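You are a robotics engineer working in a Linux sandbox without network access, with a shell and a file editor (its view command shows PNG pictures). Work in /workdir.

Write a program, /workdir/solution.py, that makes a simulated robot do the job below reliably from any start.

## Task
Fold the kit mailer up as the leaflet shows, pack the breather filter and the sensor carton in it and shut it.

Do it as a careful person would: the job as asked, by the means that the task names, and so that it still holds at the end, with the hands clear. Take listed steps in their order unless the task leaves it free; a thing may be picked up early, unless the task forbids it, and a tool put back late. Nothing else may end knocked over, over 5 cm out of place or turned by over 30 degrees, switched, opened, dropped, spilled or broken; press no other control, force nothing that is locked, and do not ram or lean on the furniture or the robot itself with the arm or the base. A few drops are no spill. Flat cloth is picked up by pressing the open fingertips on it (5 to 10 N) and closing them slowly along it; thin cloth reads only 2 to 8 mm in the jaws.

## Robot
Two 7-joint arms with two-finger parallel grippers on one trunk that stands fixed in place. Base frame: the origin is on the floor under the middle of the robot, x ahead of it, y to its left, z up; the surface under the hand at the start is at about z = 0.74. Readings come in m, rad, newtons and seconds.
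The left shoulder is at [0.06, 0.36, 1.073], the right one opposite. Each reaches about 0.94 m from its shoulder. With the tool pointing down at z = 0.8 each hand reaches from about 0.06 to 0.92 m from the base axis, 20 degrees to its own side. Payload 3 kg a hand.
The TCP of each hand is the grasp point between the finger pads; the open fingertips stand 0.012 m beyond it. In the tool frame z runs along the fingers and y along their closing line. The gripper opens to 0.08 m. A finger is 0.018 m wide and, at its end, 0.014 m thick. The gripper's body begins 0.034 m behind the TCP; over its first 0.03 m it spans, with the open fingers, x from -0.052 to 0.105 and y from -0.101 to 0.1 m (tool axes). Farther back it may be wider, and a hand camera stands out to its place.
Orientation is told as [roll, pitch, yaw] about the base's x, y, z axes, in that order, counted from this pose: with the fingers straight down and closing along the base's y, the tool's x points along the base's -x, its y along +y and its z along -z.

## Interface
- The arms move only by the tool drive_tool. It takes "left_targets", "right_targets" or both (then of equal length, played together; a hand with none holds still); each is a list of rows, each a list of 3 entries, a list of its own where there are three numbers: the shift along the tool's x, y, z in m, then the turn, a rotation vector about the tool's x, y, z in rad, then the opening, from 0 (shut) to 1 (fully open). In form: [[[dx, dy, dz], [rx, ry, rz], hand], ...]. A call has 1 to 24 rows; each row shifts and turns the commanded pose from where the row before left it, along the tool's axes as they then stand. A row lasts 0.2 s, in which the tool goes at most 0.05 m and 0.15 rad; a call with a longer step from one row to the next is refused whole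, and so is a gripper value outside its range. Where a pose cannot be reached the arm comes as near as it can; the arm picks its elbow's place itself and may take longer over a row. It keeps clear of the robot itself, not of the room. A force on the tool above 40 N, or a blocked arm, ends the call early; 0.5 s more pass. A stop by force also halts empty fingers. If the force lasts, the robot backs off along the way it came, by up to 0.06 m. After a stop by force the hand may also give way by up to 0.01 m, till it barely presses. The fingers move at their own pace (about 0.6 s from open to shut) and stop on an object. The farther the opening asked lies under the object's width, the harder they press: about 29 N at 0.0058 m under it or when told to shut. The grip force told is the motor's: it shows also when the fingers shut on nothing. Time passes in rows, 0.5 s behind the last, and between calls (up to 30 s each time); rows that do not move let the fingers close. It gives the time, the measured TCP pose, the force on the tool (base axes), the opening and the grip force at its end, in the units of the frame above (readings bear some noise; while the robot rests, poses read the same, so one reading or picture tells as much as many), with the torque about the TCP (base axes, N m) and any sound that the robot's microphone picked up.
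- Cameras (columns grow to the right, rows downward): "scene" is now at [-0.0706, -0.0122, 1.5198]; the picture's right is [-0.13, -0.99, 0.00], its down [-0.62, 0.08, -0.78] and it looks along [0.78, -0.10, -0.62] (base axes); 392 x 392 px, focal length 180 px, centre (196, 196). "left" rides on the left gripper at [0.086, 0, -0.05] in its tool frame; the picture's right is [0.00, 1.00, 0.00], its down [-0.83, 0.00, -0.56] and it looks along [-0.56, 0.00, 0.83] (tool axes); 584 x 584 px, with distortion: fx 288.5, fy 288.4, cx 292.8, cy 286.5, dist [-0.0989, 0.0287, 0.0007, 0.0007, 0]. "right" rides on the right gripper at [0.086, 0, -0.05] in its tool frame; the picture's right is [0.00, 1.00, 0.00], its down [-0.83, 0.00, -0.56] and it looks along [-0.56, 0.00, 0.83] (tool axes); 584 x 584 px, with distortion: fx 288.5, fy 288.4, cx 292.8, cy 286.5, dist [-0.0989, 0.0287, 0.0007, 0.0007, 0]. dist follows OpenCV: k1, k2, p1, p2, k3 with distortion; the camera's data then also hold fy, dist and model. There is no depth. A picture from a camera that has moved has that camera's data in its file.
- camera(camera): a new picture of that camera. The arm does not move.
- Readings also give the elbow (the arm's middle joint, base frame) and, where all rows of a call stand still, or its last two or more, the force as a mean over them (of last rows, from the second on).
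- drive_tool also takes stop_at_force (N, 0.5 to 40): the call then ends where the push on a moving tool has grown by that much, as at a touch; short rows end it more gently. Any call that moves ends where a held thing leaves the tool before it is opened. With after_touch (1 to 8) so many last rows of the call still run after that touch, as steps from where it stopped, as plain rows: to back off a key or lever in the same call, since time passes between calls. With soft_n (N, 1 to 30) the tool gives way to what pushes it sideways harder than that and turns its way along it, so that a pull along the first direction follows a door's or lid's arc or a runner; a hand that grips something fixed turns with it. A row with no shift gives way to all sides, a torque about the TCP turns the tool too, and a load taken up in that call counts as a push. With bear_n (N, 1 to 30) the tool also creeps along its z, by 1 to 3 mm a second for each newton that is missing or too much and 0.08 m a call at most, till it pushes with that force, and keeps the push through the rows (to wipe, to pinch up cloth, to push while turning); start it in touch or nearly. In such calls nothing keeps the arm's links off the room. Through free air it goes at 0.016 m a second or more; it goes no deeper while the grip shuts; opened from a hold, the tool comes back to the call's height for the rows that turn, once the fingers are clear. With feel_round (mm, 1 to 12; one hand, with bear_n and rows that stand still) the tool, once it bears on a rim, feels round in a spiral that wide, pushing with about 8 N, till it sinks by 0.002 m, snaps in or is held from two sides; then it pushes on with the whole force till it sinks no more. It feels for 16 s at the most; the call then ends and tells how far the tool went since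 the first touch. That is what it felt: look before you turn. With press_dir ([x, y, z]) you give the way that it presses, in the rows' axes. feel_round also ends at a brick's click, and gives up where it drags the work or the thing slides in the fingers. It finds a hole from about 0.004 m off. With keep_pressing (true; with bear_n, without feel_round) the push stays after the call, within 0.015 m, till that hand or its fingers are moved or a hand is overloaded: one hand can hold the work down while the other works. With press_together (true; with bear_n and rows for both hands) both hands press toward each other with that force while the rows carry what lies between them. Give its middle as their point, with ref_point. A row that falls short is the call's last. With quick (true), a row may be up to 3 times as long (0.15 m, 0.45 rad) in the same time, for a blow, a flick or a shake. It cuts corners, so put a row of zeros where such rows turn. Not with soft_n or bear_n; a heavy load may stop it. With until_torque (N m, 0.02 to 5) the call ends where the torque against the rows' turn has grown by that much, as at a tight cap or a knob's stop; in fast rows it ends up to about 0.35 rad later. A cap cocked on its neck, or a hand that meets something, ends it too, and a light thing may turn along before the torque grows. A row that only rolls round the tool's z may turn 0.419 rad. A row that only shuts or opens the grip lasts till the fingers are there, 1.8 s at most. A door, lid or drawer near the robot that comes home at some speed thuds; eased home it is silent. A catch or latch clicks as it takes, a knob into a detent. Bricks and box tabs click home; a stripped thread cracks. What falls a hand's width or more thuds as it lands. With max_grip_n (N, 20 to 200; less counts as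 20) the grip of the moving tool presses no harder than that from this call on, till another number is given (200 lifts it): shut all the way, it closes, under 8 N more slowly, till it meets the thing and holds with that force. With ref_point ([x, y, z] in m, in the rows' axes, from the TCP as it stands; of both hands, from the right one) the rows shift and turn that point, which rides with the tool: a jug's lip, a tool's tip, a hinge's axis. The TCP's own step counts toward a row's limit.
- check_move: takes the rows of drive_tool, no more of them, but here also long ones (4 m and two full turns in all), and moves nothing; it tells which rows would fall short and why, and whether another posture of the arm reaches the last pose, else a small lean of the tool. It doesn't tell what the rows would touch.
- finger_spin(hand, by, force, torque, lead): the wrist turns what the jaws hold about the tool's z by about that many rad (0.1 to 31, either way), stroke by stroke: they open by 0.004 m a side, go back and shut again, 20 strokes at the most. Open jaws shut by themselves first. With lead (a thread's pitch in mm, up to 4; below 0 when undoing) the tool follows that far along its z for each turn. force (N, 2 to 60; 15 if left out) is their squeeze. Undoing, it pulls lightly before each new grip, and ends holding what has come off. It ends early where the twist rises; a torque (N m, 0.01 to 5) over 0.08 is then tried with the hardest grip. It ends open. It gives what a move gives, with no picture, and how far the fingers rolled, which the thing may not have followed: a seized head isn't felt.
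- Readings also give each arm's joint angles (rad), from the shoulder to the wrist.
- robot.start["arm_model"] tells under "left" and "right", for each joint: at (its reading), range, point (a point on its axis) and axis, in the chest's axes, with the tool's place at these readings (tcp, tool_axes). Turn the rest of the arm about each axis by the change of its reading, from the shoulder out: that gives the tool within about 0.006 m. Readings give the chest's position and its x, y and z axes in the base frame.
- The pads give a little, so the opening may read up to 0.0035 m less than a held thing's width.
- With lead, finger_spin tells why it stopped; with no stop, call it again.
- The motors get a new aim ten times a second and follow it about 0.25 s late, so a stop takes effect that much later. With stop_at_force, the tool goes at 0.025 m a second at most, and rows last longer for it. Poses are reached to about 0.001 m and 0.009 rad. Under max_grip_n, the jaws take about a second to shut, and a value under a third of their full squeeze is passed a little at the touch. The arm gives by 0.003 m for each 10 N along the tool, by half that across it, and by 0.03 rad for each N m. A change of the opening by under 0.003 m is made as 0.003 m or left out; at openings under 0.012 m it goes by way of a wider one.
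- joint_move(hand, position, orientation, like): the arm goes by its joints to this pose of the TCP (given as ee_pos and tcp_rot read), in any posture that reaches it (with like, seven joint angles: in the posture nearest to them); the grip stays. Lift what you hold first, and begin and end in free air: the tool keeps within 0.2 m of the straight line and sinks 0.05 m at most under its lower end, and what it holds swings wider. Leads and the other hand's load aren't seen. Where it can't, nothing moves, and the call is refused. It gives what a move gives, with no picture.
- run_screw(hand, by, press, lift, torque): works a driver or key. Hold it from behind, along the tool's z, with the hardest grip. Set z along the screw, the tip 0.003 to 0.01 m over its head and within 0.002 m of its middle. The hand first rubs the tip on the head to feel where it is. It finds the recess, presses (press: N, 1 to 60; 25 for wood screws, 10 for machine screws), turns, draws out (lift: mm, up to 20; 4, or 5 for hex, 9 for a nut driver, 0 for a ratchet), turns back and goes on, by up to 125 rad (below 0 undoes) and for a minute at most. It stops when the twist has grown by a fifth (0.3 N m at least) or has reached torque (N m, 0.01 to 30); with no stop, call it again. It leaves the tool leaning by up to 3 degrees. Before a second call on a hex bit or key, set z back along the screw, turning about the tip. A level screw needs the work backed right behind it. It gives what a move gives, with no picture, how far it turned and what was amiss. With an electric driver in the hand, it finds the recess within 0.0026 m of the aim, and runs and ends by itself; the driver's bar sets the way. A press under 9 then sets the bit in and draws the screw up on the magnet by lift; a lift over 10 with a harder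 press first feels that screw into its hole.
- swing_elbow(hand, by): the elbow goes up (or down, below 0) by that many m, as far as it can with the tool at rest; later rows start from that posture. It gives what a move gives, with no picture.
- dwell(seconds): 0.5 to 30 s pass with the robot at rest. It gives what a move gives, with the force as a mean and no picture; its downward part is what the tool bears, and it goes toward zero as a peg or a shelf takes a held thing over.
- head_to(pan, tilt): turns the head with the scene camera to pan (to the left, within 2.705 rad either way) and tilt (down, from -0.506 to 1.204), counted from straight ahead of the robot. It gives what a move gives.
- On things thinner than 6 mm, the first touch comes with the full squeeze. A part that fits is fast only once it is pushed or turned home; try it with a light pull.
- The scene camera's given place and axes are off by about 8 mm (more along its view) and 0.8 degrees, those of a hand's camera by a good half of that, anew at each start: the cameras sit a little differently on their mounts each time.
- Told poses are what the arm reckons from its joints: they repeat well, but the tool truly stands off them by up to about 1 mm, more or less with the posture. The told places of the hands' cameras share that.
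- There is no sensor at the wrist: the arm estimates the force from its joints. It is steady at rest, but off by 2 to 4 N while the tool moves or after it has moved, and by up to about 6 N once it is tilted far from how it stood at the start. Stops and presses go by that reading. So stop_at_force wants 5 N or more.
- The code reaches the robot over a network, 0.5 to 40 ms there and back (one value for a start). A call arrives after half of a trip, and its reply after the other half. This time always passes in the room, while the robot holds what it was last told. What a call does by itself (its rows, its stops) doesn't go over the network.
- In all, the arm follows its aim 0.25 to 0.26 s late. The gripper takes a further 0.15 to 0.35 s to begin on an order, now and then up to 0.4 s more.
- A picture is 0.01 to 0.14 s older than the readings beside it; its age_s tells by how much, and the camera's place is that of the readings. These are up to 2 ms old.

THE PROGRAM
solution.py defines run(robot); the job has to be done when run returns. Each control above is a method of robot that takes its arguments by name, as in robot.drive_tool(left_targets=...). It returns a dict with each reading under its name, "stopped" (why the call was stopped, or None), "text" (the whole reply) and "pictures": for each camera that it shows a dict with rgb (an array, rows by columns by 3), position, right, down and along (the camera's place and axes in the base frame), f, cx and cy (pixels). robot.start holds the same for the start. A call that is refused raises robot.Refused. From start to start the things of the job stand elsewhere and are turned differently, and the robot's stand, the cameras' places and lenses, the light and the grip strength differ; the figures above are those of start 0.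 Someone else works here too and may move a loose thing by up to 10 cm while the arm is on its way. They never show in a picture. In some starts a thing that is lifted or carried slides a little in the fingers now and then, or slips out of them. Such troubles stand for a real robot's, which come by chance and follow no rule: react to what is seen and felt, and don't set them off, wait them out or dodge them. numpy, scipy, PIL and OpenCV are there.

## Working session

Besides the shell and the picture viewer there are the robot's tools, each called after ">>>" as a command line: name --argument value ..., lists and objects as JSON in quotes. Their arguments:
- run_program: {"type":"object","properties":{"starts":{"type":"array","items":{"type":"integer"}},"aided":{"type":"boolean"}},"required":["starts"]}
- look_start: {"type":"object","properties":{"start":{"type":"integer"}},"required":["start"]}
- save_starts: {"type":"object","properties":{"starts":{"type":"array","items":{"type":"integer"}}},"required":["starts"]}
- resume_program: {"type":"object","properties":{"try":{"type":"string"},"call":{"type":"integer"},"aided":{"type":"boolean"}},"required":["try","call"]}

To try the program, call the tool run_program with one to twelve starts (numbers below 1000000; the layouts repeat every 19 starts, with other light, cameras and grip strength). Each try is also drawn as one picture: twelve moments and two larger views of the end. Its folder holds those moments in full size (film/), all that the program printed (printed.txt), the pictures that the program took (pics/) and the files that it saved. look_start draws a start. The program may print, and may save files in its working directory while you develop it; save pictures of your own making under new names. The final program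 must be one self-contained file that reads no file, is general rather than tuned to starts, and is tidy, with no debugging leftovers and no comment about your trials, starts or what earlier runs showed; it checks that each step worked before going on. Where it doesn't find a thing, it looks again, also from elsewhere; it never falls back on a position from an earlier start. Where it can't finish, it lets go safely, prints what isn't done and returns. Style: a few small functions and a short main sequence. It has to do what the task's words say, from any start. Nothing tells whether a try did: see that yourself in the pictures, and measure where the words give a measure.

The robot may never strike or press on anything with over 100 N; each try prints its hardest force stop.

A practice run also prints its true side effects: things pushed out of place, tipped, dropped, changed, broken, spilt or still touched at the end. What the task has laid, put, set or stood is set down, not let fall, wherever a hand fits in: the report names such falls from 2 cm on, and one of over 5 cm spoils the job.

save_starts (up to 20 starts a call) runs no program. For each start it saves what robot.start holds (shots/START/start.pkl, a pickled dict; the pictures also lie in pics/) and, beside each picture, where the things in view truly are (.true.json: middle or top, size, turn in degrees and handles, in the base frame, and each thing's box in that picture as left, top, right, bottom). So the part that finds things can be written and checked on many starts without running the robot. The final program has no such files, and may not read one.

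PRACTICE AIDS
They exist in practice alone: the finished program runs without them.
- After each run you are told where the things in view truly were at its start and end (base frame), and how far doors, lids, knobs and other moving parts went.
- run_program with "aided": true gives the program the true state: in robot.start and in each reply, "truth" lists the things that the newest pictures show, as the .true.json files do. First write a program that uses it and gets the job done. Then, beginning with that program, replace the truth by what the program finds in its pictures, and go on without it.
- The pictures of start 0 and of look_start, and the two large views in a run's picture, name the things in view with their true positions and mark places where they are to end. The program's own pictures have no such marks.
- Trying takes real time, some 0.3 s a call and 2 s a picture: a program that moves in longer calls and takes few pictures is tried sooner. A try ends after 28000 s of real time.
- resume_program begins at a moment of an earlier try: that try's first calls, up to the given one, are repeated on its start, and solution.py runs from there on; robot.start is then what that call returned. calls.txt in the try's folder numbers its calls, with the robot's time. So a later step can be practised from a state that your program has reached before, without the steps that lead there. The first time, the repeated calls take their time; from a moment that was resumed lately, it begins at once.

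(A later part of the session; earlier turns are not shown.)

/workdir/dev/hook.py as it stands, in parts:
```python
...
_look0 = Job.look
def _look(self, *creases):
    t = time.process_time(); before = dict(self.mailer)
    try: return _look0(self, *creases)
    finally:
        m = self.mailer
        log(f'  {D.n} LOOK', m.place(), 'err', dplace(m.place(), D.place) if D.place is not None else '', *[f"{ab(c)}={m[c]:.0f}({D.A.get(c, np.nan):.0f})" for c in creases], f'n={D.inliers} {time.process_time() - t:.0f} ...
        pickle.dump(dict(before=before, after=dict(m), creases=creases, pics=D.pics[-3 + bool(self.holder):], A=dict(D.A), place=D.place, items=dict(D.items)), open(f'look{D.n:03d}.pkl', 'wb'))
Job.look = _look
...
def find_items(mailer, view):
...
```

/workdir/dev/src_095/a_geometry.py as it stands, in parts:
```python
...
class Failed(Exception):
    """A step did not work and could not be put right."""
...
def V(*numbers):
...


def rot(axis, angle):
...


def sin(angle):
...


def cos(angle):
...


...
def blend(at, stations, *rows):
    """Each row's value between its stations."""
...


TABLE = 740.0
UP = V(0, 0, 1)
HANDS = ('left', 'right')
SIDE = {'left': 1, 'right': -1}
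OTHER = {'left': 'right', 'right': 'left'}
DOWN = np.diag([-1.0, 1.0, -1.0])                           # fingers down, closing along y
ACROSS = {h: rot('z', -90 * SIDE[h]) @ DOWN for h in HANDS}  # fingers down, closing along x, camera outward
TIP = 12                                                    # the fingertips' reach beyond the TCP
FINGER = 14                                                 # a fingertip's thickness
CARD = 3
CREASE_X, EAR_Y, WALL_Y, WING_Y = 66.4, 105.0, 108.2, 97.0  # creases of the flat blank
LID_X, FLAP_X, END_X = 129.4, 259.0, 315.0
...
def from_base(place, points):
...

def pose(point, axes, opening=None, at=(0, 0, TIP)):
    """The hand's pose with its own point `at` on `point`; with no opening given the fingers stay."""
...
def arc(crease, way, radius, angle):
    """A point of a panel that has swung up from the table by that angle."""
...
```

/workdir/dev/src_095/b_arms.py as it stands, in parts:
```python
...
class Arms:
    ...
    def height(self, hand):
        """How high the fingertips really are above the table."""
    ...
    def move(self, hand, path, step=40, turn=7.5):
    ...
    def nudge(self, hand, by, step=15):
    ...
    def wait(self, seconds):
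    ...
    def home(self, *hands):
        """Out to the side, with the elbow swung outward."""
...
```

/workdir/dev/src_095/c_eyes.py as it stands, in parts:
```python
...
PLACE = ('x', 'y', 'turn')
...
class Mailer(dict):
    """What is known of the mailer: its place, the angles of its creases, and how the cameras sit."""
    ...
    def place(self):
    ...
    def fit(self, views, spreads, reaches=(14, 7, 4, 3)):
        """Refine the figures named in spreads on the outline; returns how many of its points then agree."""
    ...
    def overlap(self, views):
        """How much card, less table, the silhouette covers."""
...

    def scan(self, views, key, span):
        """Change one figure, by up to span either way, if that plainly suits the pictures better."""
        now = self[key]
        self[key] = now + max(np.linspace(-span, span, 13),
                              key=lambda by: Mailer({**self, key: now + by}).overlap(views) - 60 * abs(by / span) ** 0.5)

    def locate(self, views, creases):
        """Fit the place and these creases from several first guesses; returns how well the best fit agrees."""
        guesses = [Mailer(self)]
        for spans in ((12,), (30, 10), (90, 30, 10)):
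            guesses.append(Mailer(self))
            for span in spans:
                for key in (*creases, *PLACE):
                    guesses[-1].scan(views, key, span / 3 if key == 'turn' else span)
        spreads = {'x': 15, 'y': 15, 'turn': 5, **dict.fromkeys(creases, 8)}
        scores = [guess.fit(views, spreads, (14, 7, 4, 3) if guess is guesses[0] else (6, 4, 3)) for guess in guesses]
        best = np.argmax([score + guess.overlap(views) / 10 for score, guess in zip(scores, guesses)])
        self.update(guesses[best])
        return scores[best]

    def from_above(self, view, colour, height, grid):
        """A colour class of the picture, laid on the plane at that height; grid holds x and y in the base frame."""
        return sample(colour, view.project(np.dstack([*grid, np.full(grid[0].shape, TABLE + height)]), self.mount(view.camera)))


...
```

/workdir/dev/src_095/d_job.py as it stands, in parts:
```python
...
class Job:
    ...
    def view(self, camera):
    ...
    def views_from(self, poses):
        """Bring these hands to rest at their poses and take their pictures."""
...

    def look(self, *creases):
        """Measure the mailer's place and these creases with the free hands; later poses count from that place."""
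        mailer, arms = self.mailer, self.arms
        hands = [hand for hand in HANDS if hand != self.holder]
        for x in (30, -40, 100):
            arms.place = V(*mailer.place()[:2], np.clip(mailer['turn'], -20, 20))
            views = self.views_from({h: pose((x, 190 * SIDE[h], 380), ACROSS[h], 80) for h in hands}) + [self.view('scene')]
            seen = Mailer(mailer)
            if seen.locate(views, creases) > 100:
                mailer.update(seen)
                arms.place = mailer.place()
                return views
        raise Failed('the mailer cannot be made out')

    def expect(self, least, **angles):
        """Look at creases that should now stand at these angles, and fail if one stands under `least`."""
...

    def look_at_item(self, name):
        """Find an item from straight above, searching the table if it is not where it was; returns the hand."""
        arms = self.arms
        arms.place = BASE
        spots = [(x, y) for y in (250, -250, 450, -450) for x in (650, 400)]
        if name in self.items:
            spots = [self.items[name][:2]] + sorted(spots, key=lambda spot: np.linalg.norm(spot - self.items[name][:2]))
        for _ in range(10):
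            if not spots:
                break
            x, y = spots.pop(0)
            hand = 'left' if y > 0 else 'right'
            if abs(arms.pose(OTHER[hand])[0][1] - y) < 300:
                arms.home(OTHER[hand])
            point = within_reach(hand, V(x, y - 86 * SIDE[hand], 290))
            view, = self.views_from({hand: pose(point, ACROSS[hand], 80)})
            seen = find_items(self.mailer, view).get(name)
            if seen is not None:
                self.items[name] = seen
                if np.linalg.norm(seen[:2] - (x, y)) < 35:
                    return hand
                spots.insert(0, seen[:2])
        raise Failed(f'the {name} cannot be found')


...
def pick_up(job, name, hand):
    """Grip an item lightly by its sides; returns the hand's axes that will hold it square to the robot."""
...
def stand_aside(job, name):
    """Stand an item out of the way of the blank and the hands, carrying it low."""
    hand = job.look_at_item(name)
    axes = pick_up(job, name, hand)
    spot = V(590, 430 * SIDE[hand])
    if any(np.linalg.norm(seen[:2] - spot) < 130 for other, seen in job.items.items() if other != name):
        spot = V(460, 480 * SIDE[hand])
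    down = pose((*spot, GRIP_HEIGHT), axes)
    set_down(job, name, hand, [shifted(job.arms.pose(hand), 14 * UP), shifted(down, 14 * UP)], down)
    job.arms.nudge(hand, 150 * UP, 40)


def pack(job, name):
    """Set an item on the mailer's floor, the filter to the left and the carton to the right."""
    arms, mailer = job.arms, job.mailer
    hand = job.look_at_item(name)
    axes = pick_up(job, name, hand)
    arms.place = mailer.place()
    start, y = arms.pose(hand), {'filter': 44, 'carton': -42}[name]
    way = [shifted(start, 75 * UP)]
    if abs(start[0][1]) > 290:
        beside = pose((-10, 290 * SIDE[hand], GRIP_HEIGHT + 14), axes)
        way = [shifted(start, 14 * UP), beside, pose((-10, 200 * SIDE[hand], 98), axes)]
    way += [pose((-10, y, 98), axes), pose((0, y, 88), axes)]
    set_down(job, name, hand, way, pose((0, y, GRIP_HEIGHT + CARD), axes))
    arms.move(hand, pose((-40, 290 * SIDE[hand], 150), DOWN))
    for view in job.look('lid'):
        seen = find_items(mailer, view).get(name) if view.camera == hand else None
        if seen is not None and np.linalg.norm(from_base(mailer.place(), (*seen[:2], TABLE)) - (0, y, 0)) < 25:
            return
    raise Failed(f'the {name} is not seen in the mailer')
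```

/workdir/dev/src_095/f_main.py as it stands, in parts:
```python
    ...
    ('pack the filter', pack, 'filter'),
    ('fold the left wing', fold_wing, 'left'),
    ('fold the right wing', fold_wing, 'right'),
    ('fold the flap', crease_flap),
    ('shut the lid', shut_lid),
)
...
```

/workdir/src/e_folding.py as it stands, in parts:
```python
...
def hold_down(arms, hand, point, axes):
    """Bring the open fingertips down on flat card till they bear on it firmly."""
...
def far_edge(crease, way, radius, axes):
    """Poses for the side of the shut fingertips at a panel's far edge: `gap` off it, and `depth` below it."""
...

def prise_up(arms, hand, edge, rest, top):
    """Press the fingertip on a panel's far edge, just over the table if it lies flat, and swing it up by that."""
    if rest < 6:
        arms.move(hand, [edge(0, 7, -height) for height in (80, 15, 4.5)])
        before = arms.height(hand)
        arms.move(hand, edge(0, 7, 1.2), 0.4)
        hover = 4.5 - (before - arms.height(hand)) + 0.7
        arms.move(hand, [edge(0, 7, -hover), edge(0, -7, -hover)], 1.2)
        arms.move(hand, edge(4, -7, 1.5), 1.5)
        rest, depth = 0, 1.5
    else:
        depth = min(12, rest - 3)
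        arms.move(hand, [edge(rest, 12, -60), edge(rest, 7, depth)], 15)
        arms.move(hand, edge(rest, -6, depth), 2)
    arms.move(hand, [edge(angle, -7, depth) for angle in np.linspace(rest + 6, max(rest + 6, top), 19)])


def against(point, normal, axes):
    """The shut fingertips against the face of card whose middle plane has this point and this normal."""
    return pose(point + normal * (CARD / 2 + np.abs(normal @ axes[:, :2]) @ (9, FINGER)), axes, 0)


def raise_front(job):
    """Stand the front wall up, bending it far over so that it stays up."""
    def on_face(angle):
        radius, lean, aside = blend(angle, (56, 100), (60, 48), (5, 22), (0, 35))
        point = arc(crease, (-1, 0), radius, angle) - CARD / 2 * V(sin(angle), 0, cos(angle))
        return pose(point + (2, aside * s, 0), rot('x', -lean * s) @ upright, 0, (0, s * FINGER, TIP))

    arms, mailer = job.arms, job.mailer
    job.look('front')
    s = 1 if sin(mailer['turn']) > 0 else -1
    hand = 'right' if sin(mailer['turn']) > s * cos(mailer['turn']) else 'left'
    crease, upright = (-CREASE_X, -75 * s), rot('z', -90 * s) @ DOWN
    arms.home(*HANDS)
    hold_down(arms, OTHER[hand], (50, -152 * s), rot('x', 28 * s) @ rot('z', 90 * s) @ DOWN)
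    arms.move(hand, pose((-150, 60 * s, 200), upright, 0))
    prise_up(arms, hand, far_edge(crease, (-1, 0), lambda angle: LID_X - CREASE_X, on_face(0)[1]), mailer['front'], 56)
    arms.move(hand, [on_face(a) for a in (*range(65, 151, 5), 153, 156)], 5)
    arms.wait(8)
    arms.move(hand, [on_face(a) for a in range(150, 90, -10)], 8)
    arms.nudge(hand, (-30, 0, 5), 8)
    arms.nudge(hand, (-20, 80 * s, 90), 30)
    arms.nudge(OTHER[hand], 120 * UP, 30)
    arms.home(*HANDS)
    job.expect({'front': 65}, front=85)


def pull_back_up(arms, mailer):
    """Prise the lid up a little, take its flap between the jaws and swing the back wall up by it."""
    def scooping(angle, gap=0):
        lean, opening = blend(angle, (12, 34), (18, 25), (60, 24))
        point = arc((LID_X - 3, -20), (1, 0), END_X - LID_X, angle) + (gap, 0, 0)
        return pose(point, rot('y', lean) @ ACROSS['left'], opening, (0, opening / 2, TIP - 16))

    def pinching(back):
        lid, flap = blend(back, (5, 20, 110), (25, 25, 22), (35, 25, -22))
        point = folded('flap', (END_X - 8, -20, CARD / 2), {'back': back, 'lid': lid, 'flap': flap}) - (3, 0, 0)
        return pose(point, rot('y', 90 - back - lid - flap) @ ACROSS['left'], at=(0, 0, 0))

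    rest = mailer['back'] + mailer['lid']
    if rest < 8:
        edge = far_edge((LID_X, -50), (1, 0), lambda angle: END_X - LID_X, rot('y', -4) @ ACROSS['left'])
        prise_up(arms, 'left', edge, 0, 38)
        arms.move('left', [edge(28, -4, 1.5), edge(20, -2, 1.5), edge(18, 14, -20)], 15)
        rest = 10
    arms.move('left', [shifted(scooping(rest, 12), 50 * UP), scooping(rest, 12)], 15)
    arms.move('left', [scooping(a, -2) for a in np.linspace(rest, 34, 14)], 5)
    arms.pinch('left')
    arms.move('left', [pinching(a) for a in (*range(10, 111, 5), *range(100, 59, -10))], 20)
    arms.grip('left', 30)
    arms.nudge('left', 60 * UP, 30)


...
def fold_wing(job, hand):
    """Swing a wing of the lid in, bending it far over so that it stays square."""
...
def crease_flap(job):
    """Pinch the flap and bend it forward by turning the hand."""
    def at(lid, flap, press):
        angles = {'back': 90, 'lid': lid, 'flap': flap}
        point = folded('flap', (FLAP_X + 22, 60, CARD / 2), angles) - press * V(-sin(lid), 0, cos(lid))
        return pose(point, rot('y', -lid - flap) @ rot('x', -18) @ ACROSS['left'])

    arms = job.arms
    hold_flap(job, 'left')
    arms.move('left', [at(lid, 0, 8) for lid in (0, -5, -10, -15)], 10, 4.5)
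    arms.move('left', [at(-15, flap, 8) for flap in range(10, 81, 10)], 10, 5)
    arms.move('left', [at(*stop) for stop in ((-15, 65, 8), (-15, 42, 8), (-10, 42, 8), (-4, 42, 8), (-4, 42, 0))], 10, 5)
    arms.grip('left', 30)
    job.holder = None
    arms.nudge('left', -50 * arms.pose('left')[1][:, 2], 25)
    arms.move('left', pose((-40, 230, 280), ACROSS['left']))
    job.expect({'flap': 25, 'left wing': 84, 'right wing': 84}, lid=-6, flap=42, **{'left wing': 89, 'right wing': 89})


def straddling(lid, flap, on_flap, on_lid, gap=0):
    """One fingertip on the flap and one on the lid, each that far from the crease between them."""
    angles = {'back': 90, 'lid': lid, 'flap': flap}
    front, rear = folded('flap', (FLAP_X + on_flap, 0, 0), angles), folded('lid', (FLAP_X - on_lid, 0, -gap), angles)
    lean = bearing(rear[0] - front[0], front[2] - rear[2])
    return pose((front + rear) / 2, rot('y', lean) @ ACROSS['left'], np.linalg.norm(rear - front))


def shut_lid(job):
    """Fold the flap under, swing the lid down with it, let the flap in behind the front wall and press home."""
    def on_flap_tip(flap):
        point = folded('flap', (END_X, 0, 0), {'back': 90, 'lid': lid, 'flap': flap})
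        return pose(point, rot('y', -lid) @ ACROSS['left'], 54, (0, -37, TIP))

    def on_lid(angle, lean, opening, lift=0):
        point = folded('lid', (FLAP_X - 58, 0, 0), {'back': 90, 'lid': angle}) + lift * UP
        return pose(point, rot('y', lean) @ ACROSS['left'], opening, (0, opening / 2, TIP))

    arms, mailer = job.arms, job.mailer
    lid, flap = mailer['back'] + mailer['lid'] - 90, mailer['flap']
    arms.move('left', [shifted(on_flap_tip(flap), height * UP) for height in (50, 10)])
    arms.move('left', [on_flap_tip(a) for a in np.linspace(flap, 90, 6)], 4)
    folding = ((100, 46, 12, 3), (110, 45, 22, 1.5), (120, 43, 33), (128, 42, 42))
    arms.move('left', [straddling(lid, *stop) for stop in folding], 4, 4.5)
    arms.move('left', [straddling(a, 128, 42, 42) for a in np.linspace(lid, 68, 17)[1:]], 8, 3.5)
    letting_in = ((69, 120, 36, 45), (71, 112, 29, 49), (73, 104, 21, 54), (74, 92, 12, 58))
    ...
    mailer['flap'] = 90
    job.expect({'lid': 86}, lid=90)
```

```bash
cd /workdir && python3 - <<'E'
p='src/e_folding.py'; s=open(p).read()
a=s.index('def prise_up'); b=s.index('def against')
s=s[:a]+'''def prise_up(arms, hand, edge):
    """Press the fingertip on a flat panel's far edge, just over the table, and lift it till it stays a little open."""
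    arms.move(hand, [edge(0, 7, -height) for height in (80, 15, 4.5)])
    before = arms.height(hand)
    arms.move(hand, edge(0, 7, 1.2), 0.4)
    hover = 4.5 - (before - arms.height(hand)) + 0.7
    arms.move(hand, [edge(0, 7, -hover), edge(0, -7, -hover)], 1.2)
    arms.move(hand, edge(0, -7, -4.5), 1.5)
    arms.move(hand, [edge(angle, -7, 1.5) for angle in np.linspace(4, 40, 19)])
    arms.move(hand, [edge(28, -4, 1.5), edge(20, -2, 1.5), edge(18, 14, -20)], 15)


'''+s[b:]
a=s.index('def raise_front'); b=s.index('def pull_back_up')
s=s[:a]+'''def raise_front(job):
    """Stand the front wall up, bending it far over so that it stays up."""
    def on_face(angle):
        lean, aside = blend(angle, (90, 120), (8, 22), (0, 20))
        point = arc(crease, (-1, 0), 49, angle) - CARD / 2 * V(sin(angle), 0, cos(angle))
        return pose(point + (4, aside * s, 0), rot('x', -lean * s) @ upright, 0, (0, s * FINGER, TIP))

    arms, mailer = job.arms, job.mailer
    job.look('front')
    s = 1 if sin(mailer['turn']) > 0 else -1
    hand = 'right' if sin(mailer['turn']) > s * cos(mailer['turn']) else 'left'
    crease, upright = (-CREASE_X, -85 * s), rot('z', -90 * s) @ DOWN
    edge = far_edge(crease, (-1, 0), lambda angle: LID_X - CREASE_X, rot('x', -5 * s) @ upright)
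    arms.home(*HANDS)
    hold_down(arms, OTHER[hand], (50, -152 * s), rot('x', 28 * s) @ rot('z', 90 * s) @ DOWN)
    job.holder = OTHER[hand]
    if mailer['front'] < 9:
        arms.move(hand, pose((-150, 60 * s, 200), upright, 0))
        prise_up(arms, hand, edge)
        arms.nudge(hand, (0, 80 * s, 150), 30)
        job.expect({'front': 9}, front=17)
    rest = mailer['front']
    depth = min(12, rest - 3)
    arms.move(hand, [pose((-150, 60 * s, 200), upright, 0), edge(rest, 12, -60), edge(rest, 7, depth + 1.5)])
    arms.move(hand, edge(rest, -4, depth + 1.5), 2)
    arms.move(hand, [edge(a, -4, np.interp(a, (45, 70), (depth, 13))) for a in np.arange(rest + 4, 88, 4)], 5)
    arms.move(hand, [on_face(a) for a in (*range(95, 151, 5), 153, 156)], 5)
    arms.wait(8)
    arms.move(hand, [on_face(a) for a in range(150, 90, -10)], 8)
    arms.nudge(hand, (-30, 0, 5), 8)
    arms.nudge(hand, (-20, 80 * s, 90), 30)
    arms.nudge(job.holder, 120 * UP, 30)
    job.holder = None
    arms.home(*HANDS)
    job.expect({'front': 65}, front=85)


'''+s[b:]
s=s.replace('''        edge = far_edge((LID_X, -50), (1, 0), lambda angle: END_X - LID_X, rot('y', -4) @ ACROSS['left'])
        prise_up(arms, 'left', edge, 0, 38)
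        arms.move('left', [edge(28, -4, 1.5), edge(20, -2, 1.5), edge(18, 14, -20)], 15)
''','''        prise_up(arms, 'left', far_edge((LID_X, -50), (1, 0), lambda angle: END_X - LID_X, rot('y', -4) @ ACROSS['left']))
''')
open(p,'w').write(s)
E
./mk2 last=4 v=front from=101_start18:3
```

```text
resume at call 33
```

>>> resume_program --try "101_start18" --call 33 --aided true

```text
start 18: the program ran to its end; ended at 150 s after 40 calls; force stops 0; side effects: none; picture: runs/104_start18/film.png
truly, at the start (base frame, m): kit mailer middle [0.498, 0.097, 0.741], turned -54.0 degrees; breather filter middle [0.825, 0.341, 0.76], turned 87.0 degrees; kit mailer inside top [0.501, 0.099, 0.743], turned -54.0 degrees; sensor carton middle [0.704, -0.174, 0.754], turned 171.0 degrees; kit mailer right inner wall middle [0.621, -0.072, 0.741], turned to 0.0 degrees (shut 90.0, open 0.0); kit mailer right wall top middle [0.601, -0.044, 0.741], turned to 0.0 degrees (shut 90.0, open 0.0); kit mailer right outer wall middle [0.58, -0.016, 0.741], turned to 0.0 degrees (shut 90.0, open 0.0); kit mailer right front ear middle [0.499, -0.069, 0.741], turned to -0.0 degrees (shut 90.0, open 0.0); kit mailer right back ear middle [0.655, 0.045, 0.741], turned to 0.0 degrees (shut 90.0, open 0.0); kit mailer right lid wing middle [0.727, 0.115, 0.741], turned to 0.0 degrees (shut 90.0, open 0.0); kit mailer front wall middle [0.419, 0.039, 0.741], turned to 0.0 degrees (shut 90.0, open 0.0); kit mailer back wall middle [0.577, 0.155, 0.741], turned to -0.0 degrees (shut 90.0, open 0.0); clipboard middle [0.94, -0.36, 0.749], turned -85.0 degrees
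truly, at the end (base frame, m): kit mailer middle [0.499, 0.098, 0.742], turned -54.0 degrees; breather filter middle [0.592, 0.43, 0.76], turned 87.0 degrees; kit mailer inside top [0.502, 0.101, 0.743], turned -54.0 degrees; sensor carton middle [0.589, -0.43, 0.754], turned -180.0 degrees; kit mailer right front ear middle [0.514, -0.055, 0.772], turned to -18.1 degrees (shut 90.0, open 0.0); kit mailer right inner wall middle [0.621, -0.072, 0.742], turned to -0.0 degrees (shut 90.0, open 0.0); kit mailer right wall top middle [0.601, -0.044, 0.742], turned to 0.2 degrees (shut 90.0, open 0.0); kit mailer left back ear middle [0.499, 0.264, 0.742], turned to 0.0 degrees (shut 90.0, open 0.0); kit mailer left front ear middle [0.359, 0.162, 0.772], turned to -18.1 degrees (shut 90.0, open 0.0); kit mailer right outer wall middle [0.58, -0.015, 0.742], turned to -0.0 degrees (shut 90.0, open 0.0); kit mailer left wall top middle [0.397, 0.24, 0.742], turned to 0.0 degrees (shut 90.0, open 0.0); kit mailer left inner wall middle [0.377, 0.268, 0.742], turned to -0.0 degrees (shut 90.0, open 0.0); kit mailer left outer wall middle [0.417, 0.212, 0.742], turned to 0.0 degrees (shut 90.0, open 0.0); kit mailer front wall middle [0.444, 0.059, 0.773], turned to 88.9 degrees (shut 90.0, open 0.0); kit mailer left lid wing middle [0.588, 0.311, 0.742], turned to 0.0 degrees (shut 90.0, open 0.0); kit mailer right back ear middle [0.656, 0.045, 0.742], turned to 0.0 degrees (shut 90.0, open 0.0)
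truly, parts that move: kit mailer right inner wall turns from 90 (shut) to 0 (open) degrees: 0 at the start, 0 to 0 on the way, -0 at the end; kit mailer right wall top turns from 90 (shut) to 0 (open) degrees: 0 at the start, 0 to 0.2 on the way, 0.2 at the end; kit mailer right outer wall turns from 90 (shut) to 0 (open) degrees: 0 at the start, 0 to 0.4 on the way, -0 at the end; kit mailer right front ear turns from 90 (shut) to 0 (open) degrees: -0 at the start, -40.3 to -0 on the way, -18.1 at the end; kit mailer right back ear turns from 90 (shut) to 0 (open) degrees: 0 at the start, 0 to 0.4 on the way, 0 at the end; kit mailer right lid wing turns from 90 (shut) to 0 (open) degrees: 0 at the start, 0 to 0.4 on the way, 0.3 at the end; kit mailer front wall turns from 90 (shut) to 0 (open) degrees: 0 at the start, 0 to 151.5 on the way, 88.9 at the end; kit mailer back wall turns from 90 (shut) to 0 (open) degrees: -0 at the start, -0 to -0 on the way, -0 at the end
```

```bash
cd /workdir && ./lg 1 170 | tail -n +10
```

```text
  45 hold_down:647 r[  51. -151.    7.] F[-5.  3. 21.]
  46 hold_down:647 r[  51. -151.    7.] F[-1.  4. 24.]
  47 raise_front:693 l[-149.   60.  200.] F[ 1.  1. -1.] r[  51. -151.    7.] F[-1.  4. 24.]
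  48 prise_up:661 l[-151.  -85.    4.] F[ 1. -1. -1.] r[  51. -151.    7.] F[-1.  4. 24.]
  49 prise_up:663 l[-151.  -86.    1.] F[ 2. -0.  6.] r[  51. -151.    7.] F[-0.  4. 24.]
  50 prise_up:665 l[-141.  -85.    2.] F[-8.  2.  0.] r[  52. -151.    7.] F[ 3.  3. 23.]
  51 prise_up:666 l[-141.  -85.    3.] F[-8.  1. -0.] r[  52. -151.    7.] F[ 2.  3. 23.]
  52 prise_up:667 front=37 @[499.8  98.2  35.9] l[-126.  -86.   39.] F[-9.  3.  3.] r[  52. -152.    7.] F[ 6.  3. 22.]
  53 prise_up:668 front=15 l[-154.  -86.   38.] F[ 2.  0. -1.] r[  52. -152.    7.] F[ 5.  3. 23.]
  54 raise_front:695 l[-155.   -6.  188.] F[-0.  1. -0.] r[  52. -152.    7.] F[ 5.  3. 22.]
  55 views_from:473 l[ 30. 189. 380.] F[ 1. -1.  1.] r[  93. -131.    7.] F[ 3.  4. 23.]
  57 LOOK [498.7  98.9  36. ] err [-1.1  0.7  0.1] front=15(15) n=357 1s
  58 raise_front:699 l[-149.  -86.    2.] F[ 0. -1.  0.] r[  51. -152.    7.] F[ 4.  2. 22.]
  59 raise_front:700 l[-140.  -86.    3.] F[-3.  1.  0.] r[  51. -152.    7.] F[ 4.  3. 23.]
  60 raise_front:701 front=89 l[-81. -86.  50.] F[-4.  0.  4.] r[  51. -152.    7.] F[ 4.  2. 23.]
  61 raise_front:702 rfe=-11 front=143 lfe=-10 l[-39. -67.  30.] F[-15.   2.  23.] r[  51. -152.    7.] F[ 6.  3. 22.]
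  63 raise_front:704 rfe=-18 front=102 lfe=-18 l[-70. -80.  49.] F[2. 2. 2.] r[  51. -152.    7.] F[ 5.  3. 23.]
  64 raise_front:705 front=89 l[-100.  -79.   55.] F[2. 1. 1.] r[  51. -152.    7.] F[ 4.  3. 22.]
  65 raise_front:706 l[-121.    0.  144.] F[ 1. -1.  1.] r[  51. -152.    7.] F[ 3.  2. 23.]
  66 raise_front:707 r[  47. -152.  115.] F[-0.  1. -0.]
  67 home:251 l[195. 228. 248.] F[1. 0. 1.] r[-276. -411.  250.] F[ 1.  2. -1.]
  70 views_from:473 l[ 29. 190. 380.] F[ 1. -0. -1.] r[  30. -190.  381.] F[2. 0. 1.]
  73 LOOK [498.4  98.3  35.8] err [-0.6  0.1  0.3] front=88(89) n=607 2s
== 4 lay the blank square call 73 t=149
```

```bash
cd /workdir && grep -h "LOOK" runs/096*/log.txt | grep -E "lw=|lid=9|lid=1[01]" | cut -c1-150; python3 - <<'E'
p='src/c_eyes.py'; s=open(p).read()
a=s.index('    def scan('); b=s.index('    def from_above')
s=s[:a]+'''    def scan(self, views, key, span):
        """Change one figure, by up to span either way, if that plainly suits the pictures better."""
        now = self[key]
        changes = [by for by in np.linspace(-span, span, 13) if key in PLACE or by >= 0 or now + by > -20]
        self[key] = now + max(changes, key=lambda by: Mailer({**self, key: now + by}).overlap(views) - 60 * abs(by / span) ** 0.5)

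    def locate(self, views, creases, expected):
        """Fit the place and these creases from several first guesses; returns how well the best fit agrees."""
        guesses = [Mailer({**self, **expected})]
        for start, spans in ((expected, (12,)), (expected, (30, 10)), (expected, (90, 30, 10)), ({}, (30, 10))):
            guesses.append(Mailer({**self, **start}))
            for span in spans:
                for key in (*creases, *PLACE):
                    guesses[-1].scan(views, key, span / 3 if key == 'turn' else span)
        spreads = {'x': 15, 'y': 15, 'turn': 5, **dict.fromkeys(creases, 8)}
        scores = [guess.fit(views, spreads, (14, 7, 4, 3) if guess is guesses[0] else (6, 4, 3)) for guess in guesses]
        best = np.argmax([score + guess.overlap(views) / 10 for score, guess in zip(scores, guesses)])
        self.update(guesses[best])
        return scores[best]

'''+s[b:]
open(p,'w').write(s)
p='src/d_job.py'; s=open(p).read()
a=s.index('    def look('); b=s.index('    def look_at_item')
s=s[:a]+'''    def look(self, *creases, low=False, **expected):
        """Measure the mailer's place and these creases with the free hands; later poses count from that place."""
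        mailer, arms = self.mailer, self.arms
        hands = [hand for hand in HANDS if hand != self.holder]
        aside, height, lean = (290, 130, 20) if low else (190, 380, 0)
        for x in (30, -40, 100):
            arms.place = V(*mailer.place()[:2], np.clip(mailer['turn'], -20, 20))
            views = self.views_from({h: pose((x, aside * SIDE[h], height), rot('x', -lean * SIDE[h]) @ ACROSS[h], 80) for h in hands})
            seen = Mailer(mailer)
            if seen.locate(views + [self.view('scene')], [*creases, *expected], expected) > 100:
                mailer.update(seen)
                arms.place = mailer.place()
                return views
        raise Failed('the mailer cannot be made out')

    def expect(self, least, **angles):
        """Look at creases that should now stand at these angles, and fail if one stands under `least`."""
        self.look(**angles)
        for crease in least:
            if self.mailer[crease] < least[crease]:
                raise Failed(f'the {crease} crease stands at {self.mailer[crease]:.0f} degrees')

'''+s[b:]
s=s.replace('''    hand = job.look_at_item(name)
    axes = pick_up(job, name, hand)
    arms.place = mailer.place()
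    start, y = arms.pose(hand), {'filter': 44, 'carton': -42}[name]
''','''    hand, y = job.look_at_item(name), {'filter': 44, 'carton': -42}[name]
    if in_place(job.items[name]):
        return
    axes = pick_up(job, name, hand)
    arms.place = mailer.place()
    start = arms.pose(hand)
''').replace('''to the right."""
    arms, mailer = job.arms, job.mailer
''','''to the right."""
    def in_place(seen):
        return seen is not None and np.linalg.norm(from_base(mailer.place(), (*seen[:2], TABLE)) - (0, y, 0)) < 25

    arms, mailer = job.arms, job.mailer
''').replace('''    for view in job.look('lid'):
        seen = find_items(mailer, view).get(name) if view.camera == hand else None
        if seen is not None and np.linalg.norm(from_base(mailer.place(), (*seen[:2], TABLE)) - (0, y, 0)) < 25:
            return
    raise Failed(f'the {name} is not seen in the mailer')
''','''    if not any(in_place(find_items(mailer, view).get(name)) for view in job.look('lid')):
        raise Failed(f'the {name} is not seen in the mailer')
''')
open(p,'w').write(s)
p='src/e_folding.py'; s=open(p).read()
s=s.replace("rest = mailer['front']\n","rest = min(mailer['front'], 80)\n").replace("arms.wait(8)","arms.wait(6)")
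s=s.replace('''    arms.move('left', pose((-40, 230, 280), ACROSS['left']))
    job.expect({'flap': 25, 'left wing': 84, 'right wing': 84}, lid=-6, flap=42, **{'left wing': 89, 'right wing': 89})
''','''    arms.move('left', pose((-40, 230, 280), ACROSS['left']))


def fold_lid_edges(job):
    """Fold the lid's wings in, and then its flap."""
    wings = {f'{hand} wing': 89 for hand in HANDS}
    for hand, wing in zip(HANDS, wings):
        if job.mailer[wing] < 86:
            fold_wing(job, hand)
    crease_flap(job)
    job.expect({'flap': 25, **dict.fromkeys(wings, 84)}, lid=-6, flap=42, **wings)
''')
s=s.replace("job.expect({'lid': 86}, lid=90)","arms.move('left', pose((0, 290, 200), ACROSS['left']))\n    job.expect({'lid': 86}, lid=90, low=True)")
open(p,'w').write(s)
p='src/f_main.py'; s=open(p).read()
s=s.replace('''    ('fold the left wing', fold_wing, 'left'),
    ('fold the right wing', fold_wing, 'right'),
    ('fold the flap', crease_flap),
''','''    ('fold the wings and the flap', fold_lid_edges),
''')
open(p,'w').write(s)
p='dev/hook.py'; s=open(p).read()
s=s.replace('''def _look(self, *creases):
    t = time.process_time(); before = dict(self.mailer)
    try: return _look0(self, *creases)
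    finally:
        m = self.mailer
''','''def _look(self, *creases, low=False, **expected):
    t = time.process_time(); before = dict(self.mailer)
    try: return _look0(self, *creases, low=low, **expected)
    finally:
        m = self.mailer; creases = (*creases, *expected)
''').replace("creases=creases, pics","creases=creases, expected=expected, pics")
open(p,'w').write(s)
E
cat dev/bench.py; cat sm; ./mk2 retry
```

```text
  322 LOOK [524.9  13.6  -0.6] err [-0.3  0.  -0.1] lid=-1(-2) flap=39(40) lw=90(90) rw=91(90) n=616 3s
  336 LOOK [534.4  13.7  -0.9] err [-1.  -0.1 -0.1] lid=90(91) n=480 2s
  183 LOOK [525.9  13.7   0. ] err [ 0.5 -0.3 -0.2] back=79(77) lid=11(13) rfe=90(92) rbe=89(84) n=312 2s
  326 LOOK [529.   15.4   0.7] err [-0.4 -0.  -0. ] lid=-2(-2) flap=39(40) lw=91(90) rw=90(90) n=585 3s
  340 LOOK [544.6  15.8   0.6] err [-1.  -0.2 -0.2] lid=90(91) n=452 2s
  162 LOOK [519.3  15.5   0.5] err [ 0.1 -1.1  0. ] back=79(78) lid=11(14) n=307 1s
  324 LOOK [522.2  17.3   1.7] err [-0.7 -0.7  0.1] lid=-2(-2) flap=40(40) lw=89(89) rw=89(89) n=585 4s
  338 LOOK [534.   17.8   2. ] err [-1.4 -0.2  0.2] lid=115(91) n=471 2s
  163 LOOK [524.   13.4  -0.7] err [ 0.2 -0.4 -0.2] back=78(76) lid=11(14) n=312 2s
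  326 LOOK [530.2  15.4   0.2] err [-1.4 -0.2 -0.1] lid=-2(-2) flap=40(39) lw=91(90) rw=79(78) n=609 4s
  327 LOOK [526.8  13.8  -0.9] err [-0.8  0.2 -0.6] lid=-2(-2) flap=39(39) lw=90(90) rw=91(90) n=567 4s
  341 LOOK [544.8  14.3  -1.4] err [-1.  -0.3 -0.9] lid=116(91) n=457 2s
import sys,pickle,glob,time
exec(''.join(open(f).read() for f in sorted(glob.glob('/workdir/src/[a-c]*.py'))))
np.set_printoptions(suppress=True,precision=1)
def dplace(a,b):
    d=a-b; d[2]=(d[2]+180)%360-180; return d
ab = lambda n: ''.join(w[0] for w in n.split()) if ' ' in n else n
def old(m,views,creases):
    for span in (90,30):
        for key in creases: m.scan(views,key,span)
        for key in PLACE: m.scan(views,key,span/3 if key=='turn' else span)
    return m,m.fit(views,{'x':15,'y':15,'turn':5,**dict.fromkeys(creases,8)})
def direct(m,views,creases):
    return m,m.fit(views,{'x':15,'y':15,'turn':5,**dict.fromkeys(creases,8)})
def loose(m,views,creases):
    sp={'x':15,'y':15,'turn':5,**{k:1.5 for k in PANELS if k in m},**dict.fromkeys(creases,8)}
    return m,m.fit(views,sp,(14,7,4,3,3))
def new(m,views,creases):
    return m,m.locate(views,creases)
def nob(m,views,creases):
    for c in ('left','right','scene'): m[c,'blur']=0
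    return new(m,views,creases)
fs=[f for a in sys.argv[2:] for f in sorted(glob.glob(f'/workdir/runs/{a}*/look*.pkl'))]
for f in fs:
    L=pickle.load(open(f,'rb'))
    if L['place'] is None: continue
    views=[View(c,p) for c,p in L['pics']]
    line=f[14:-4].replace('_start','_').replace('/look',':')+f' v{len(views)}'
    for name in sys.argv[1].split(','):
        t=time.time(); m,n=globals()[name](Mailer(L['before']),views,L['creases'])
        line+=f" | {dplace(m.place(),L['place'])} n={n} "+' '.join(f"{ab(c)}{m[c]-L['A'].get(c,np.nan):+.0f}" for c in L['creases'])+f' {time.time()-t:.0f}s'
    print(line)
#!/bin/bash
# sm N [pattern]: summary of the last N run folders
cd /workdir; for D in $(ls -d runs/* | tail -${1:-1}); do echo "# $D"; grep " ! \|PRINT\|DONE\|WITHDRAW.*x\|${2:-####}" $D/log.txt | grep -v "heard: click\|roll_side.*held thing left" | cut -c1-${3:-170}; grep "^==" $D/log.txt | tail -1; grep -A12 Traceback $D/printed.txt; done
```

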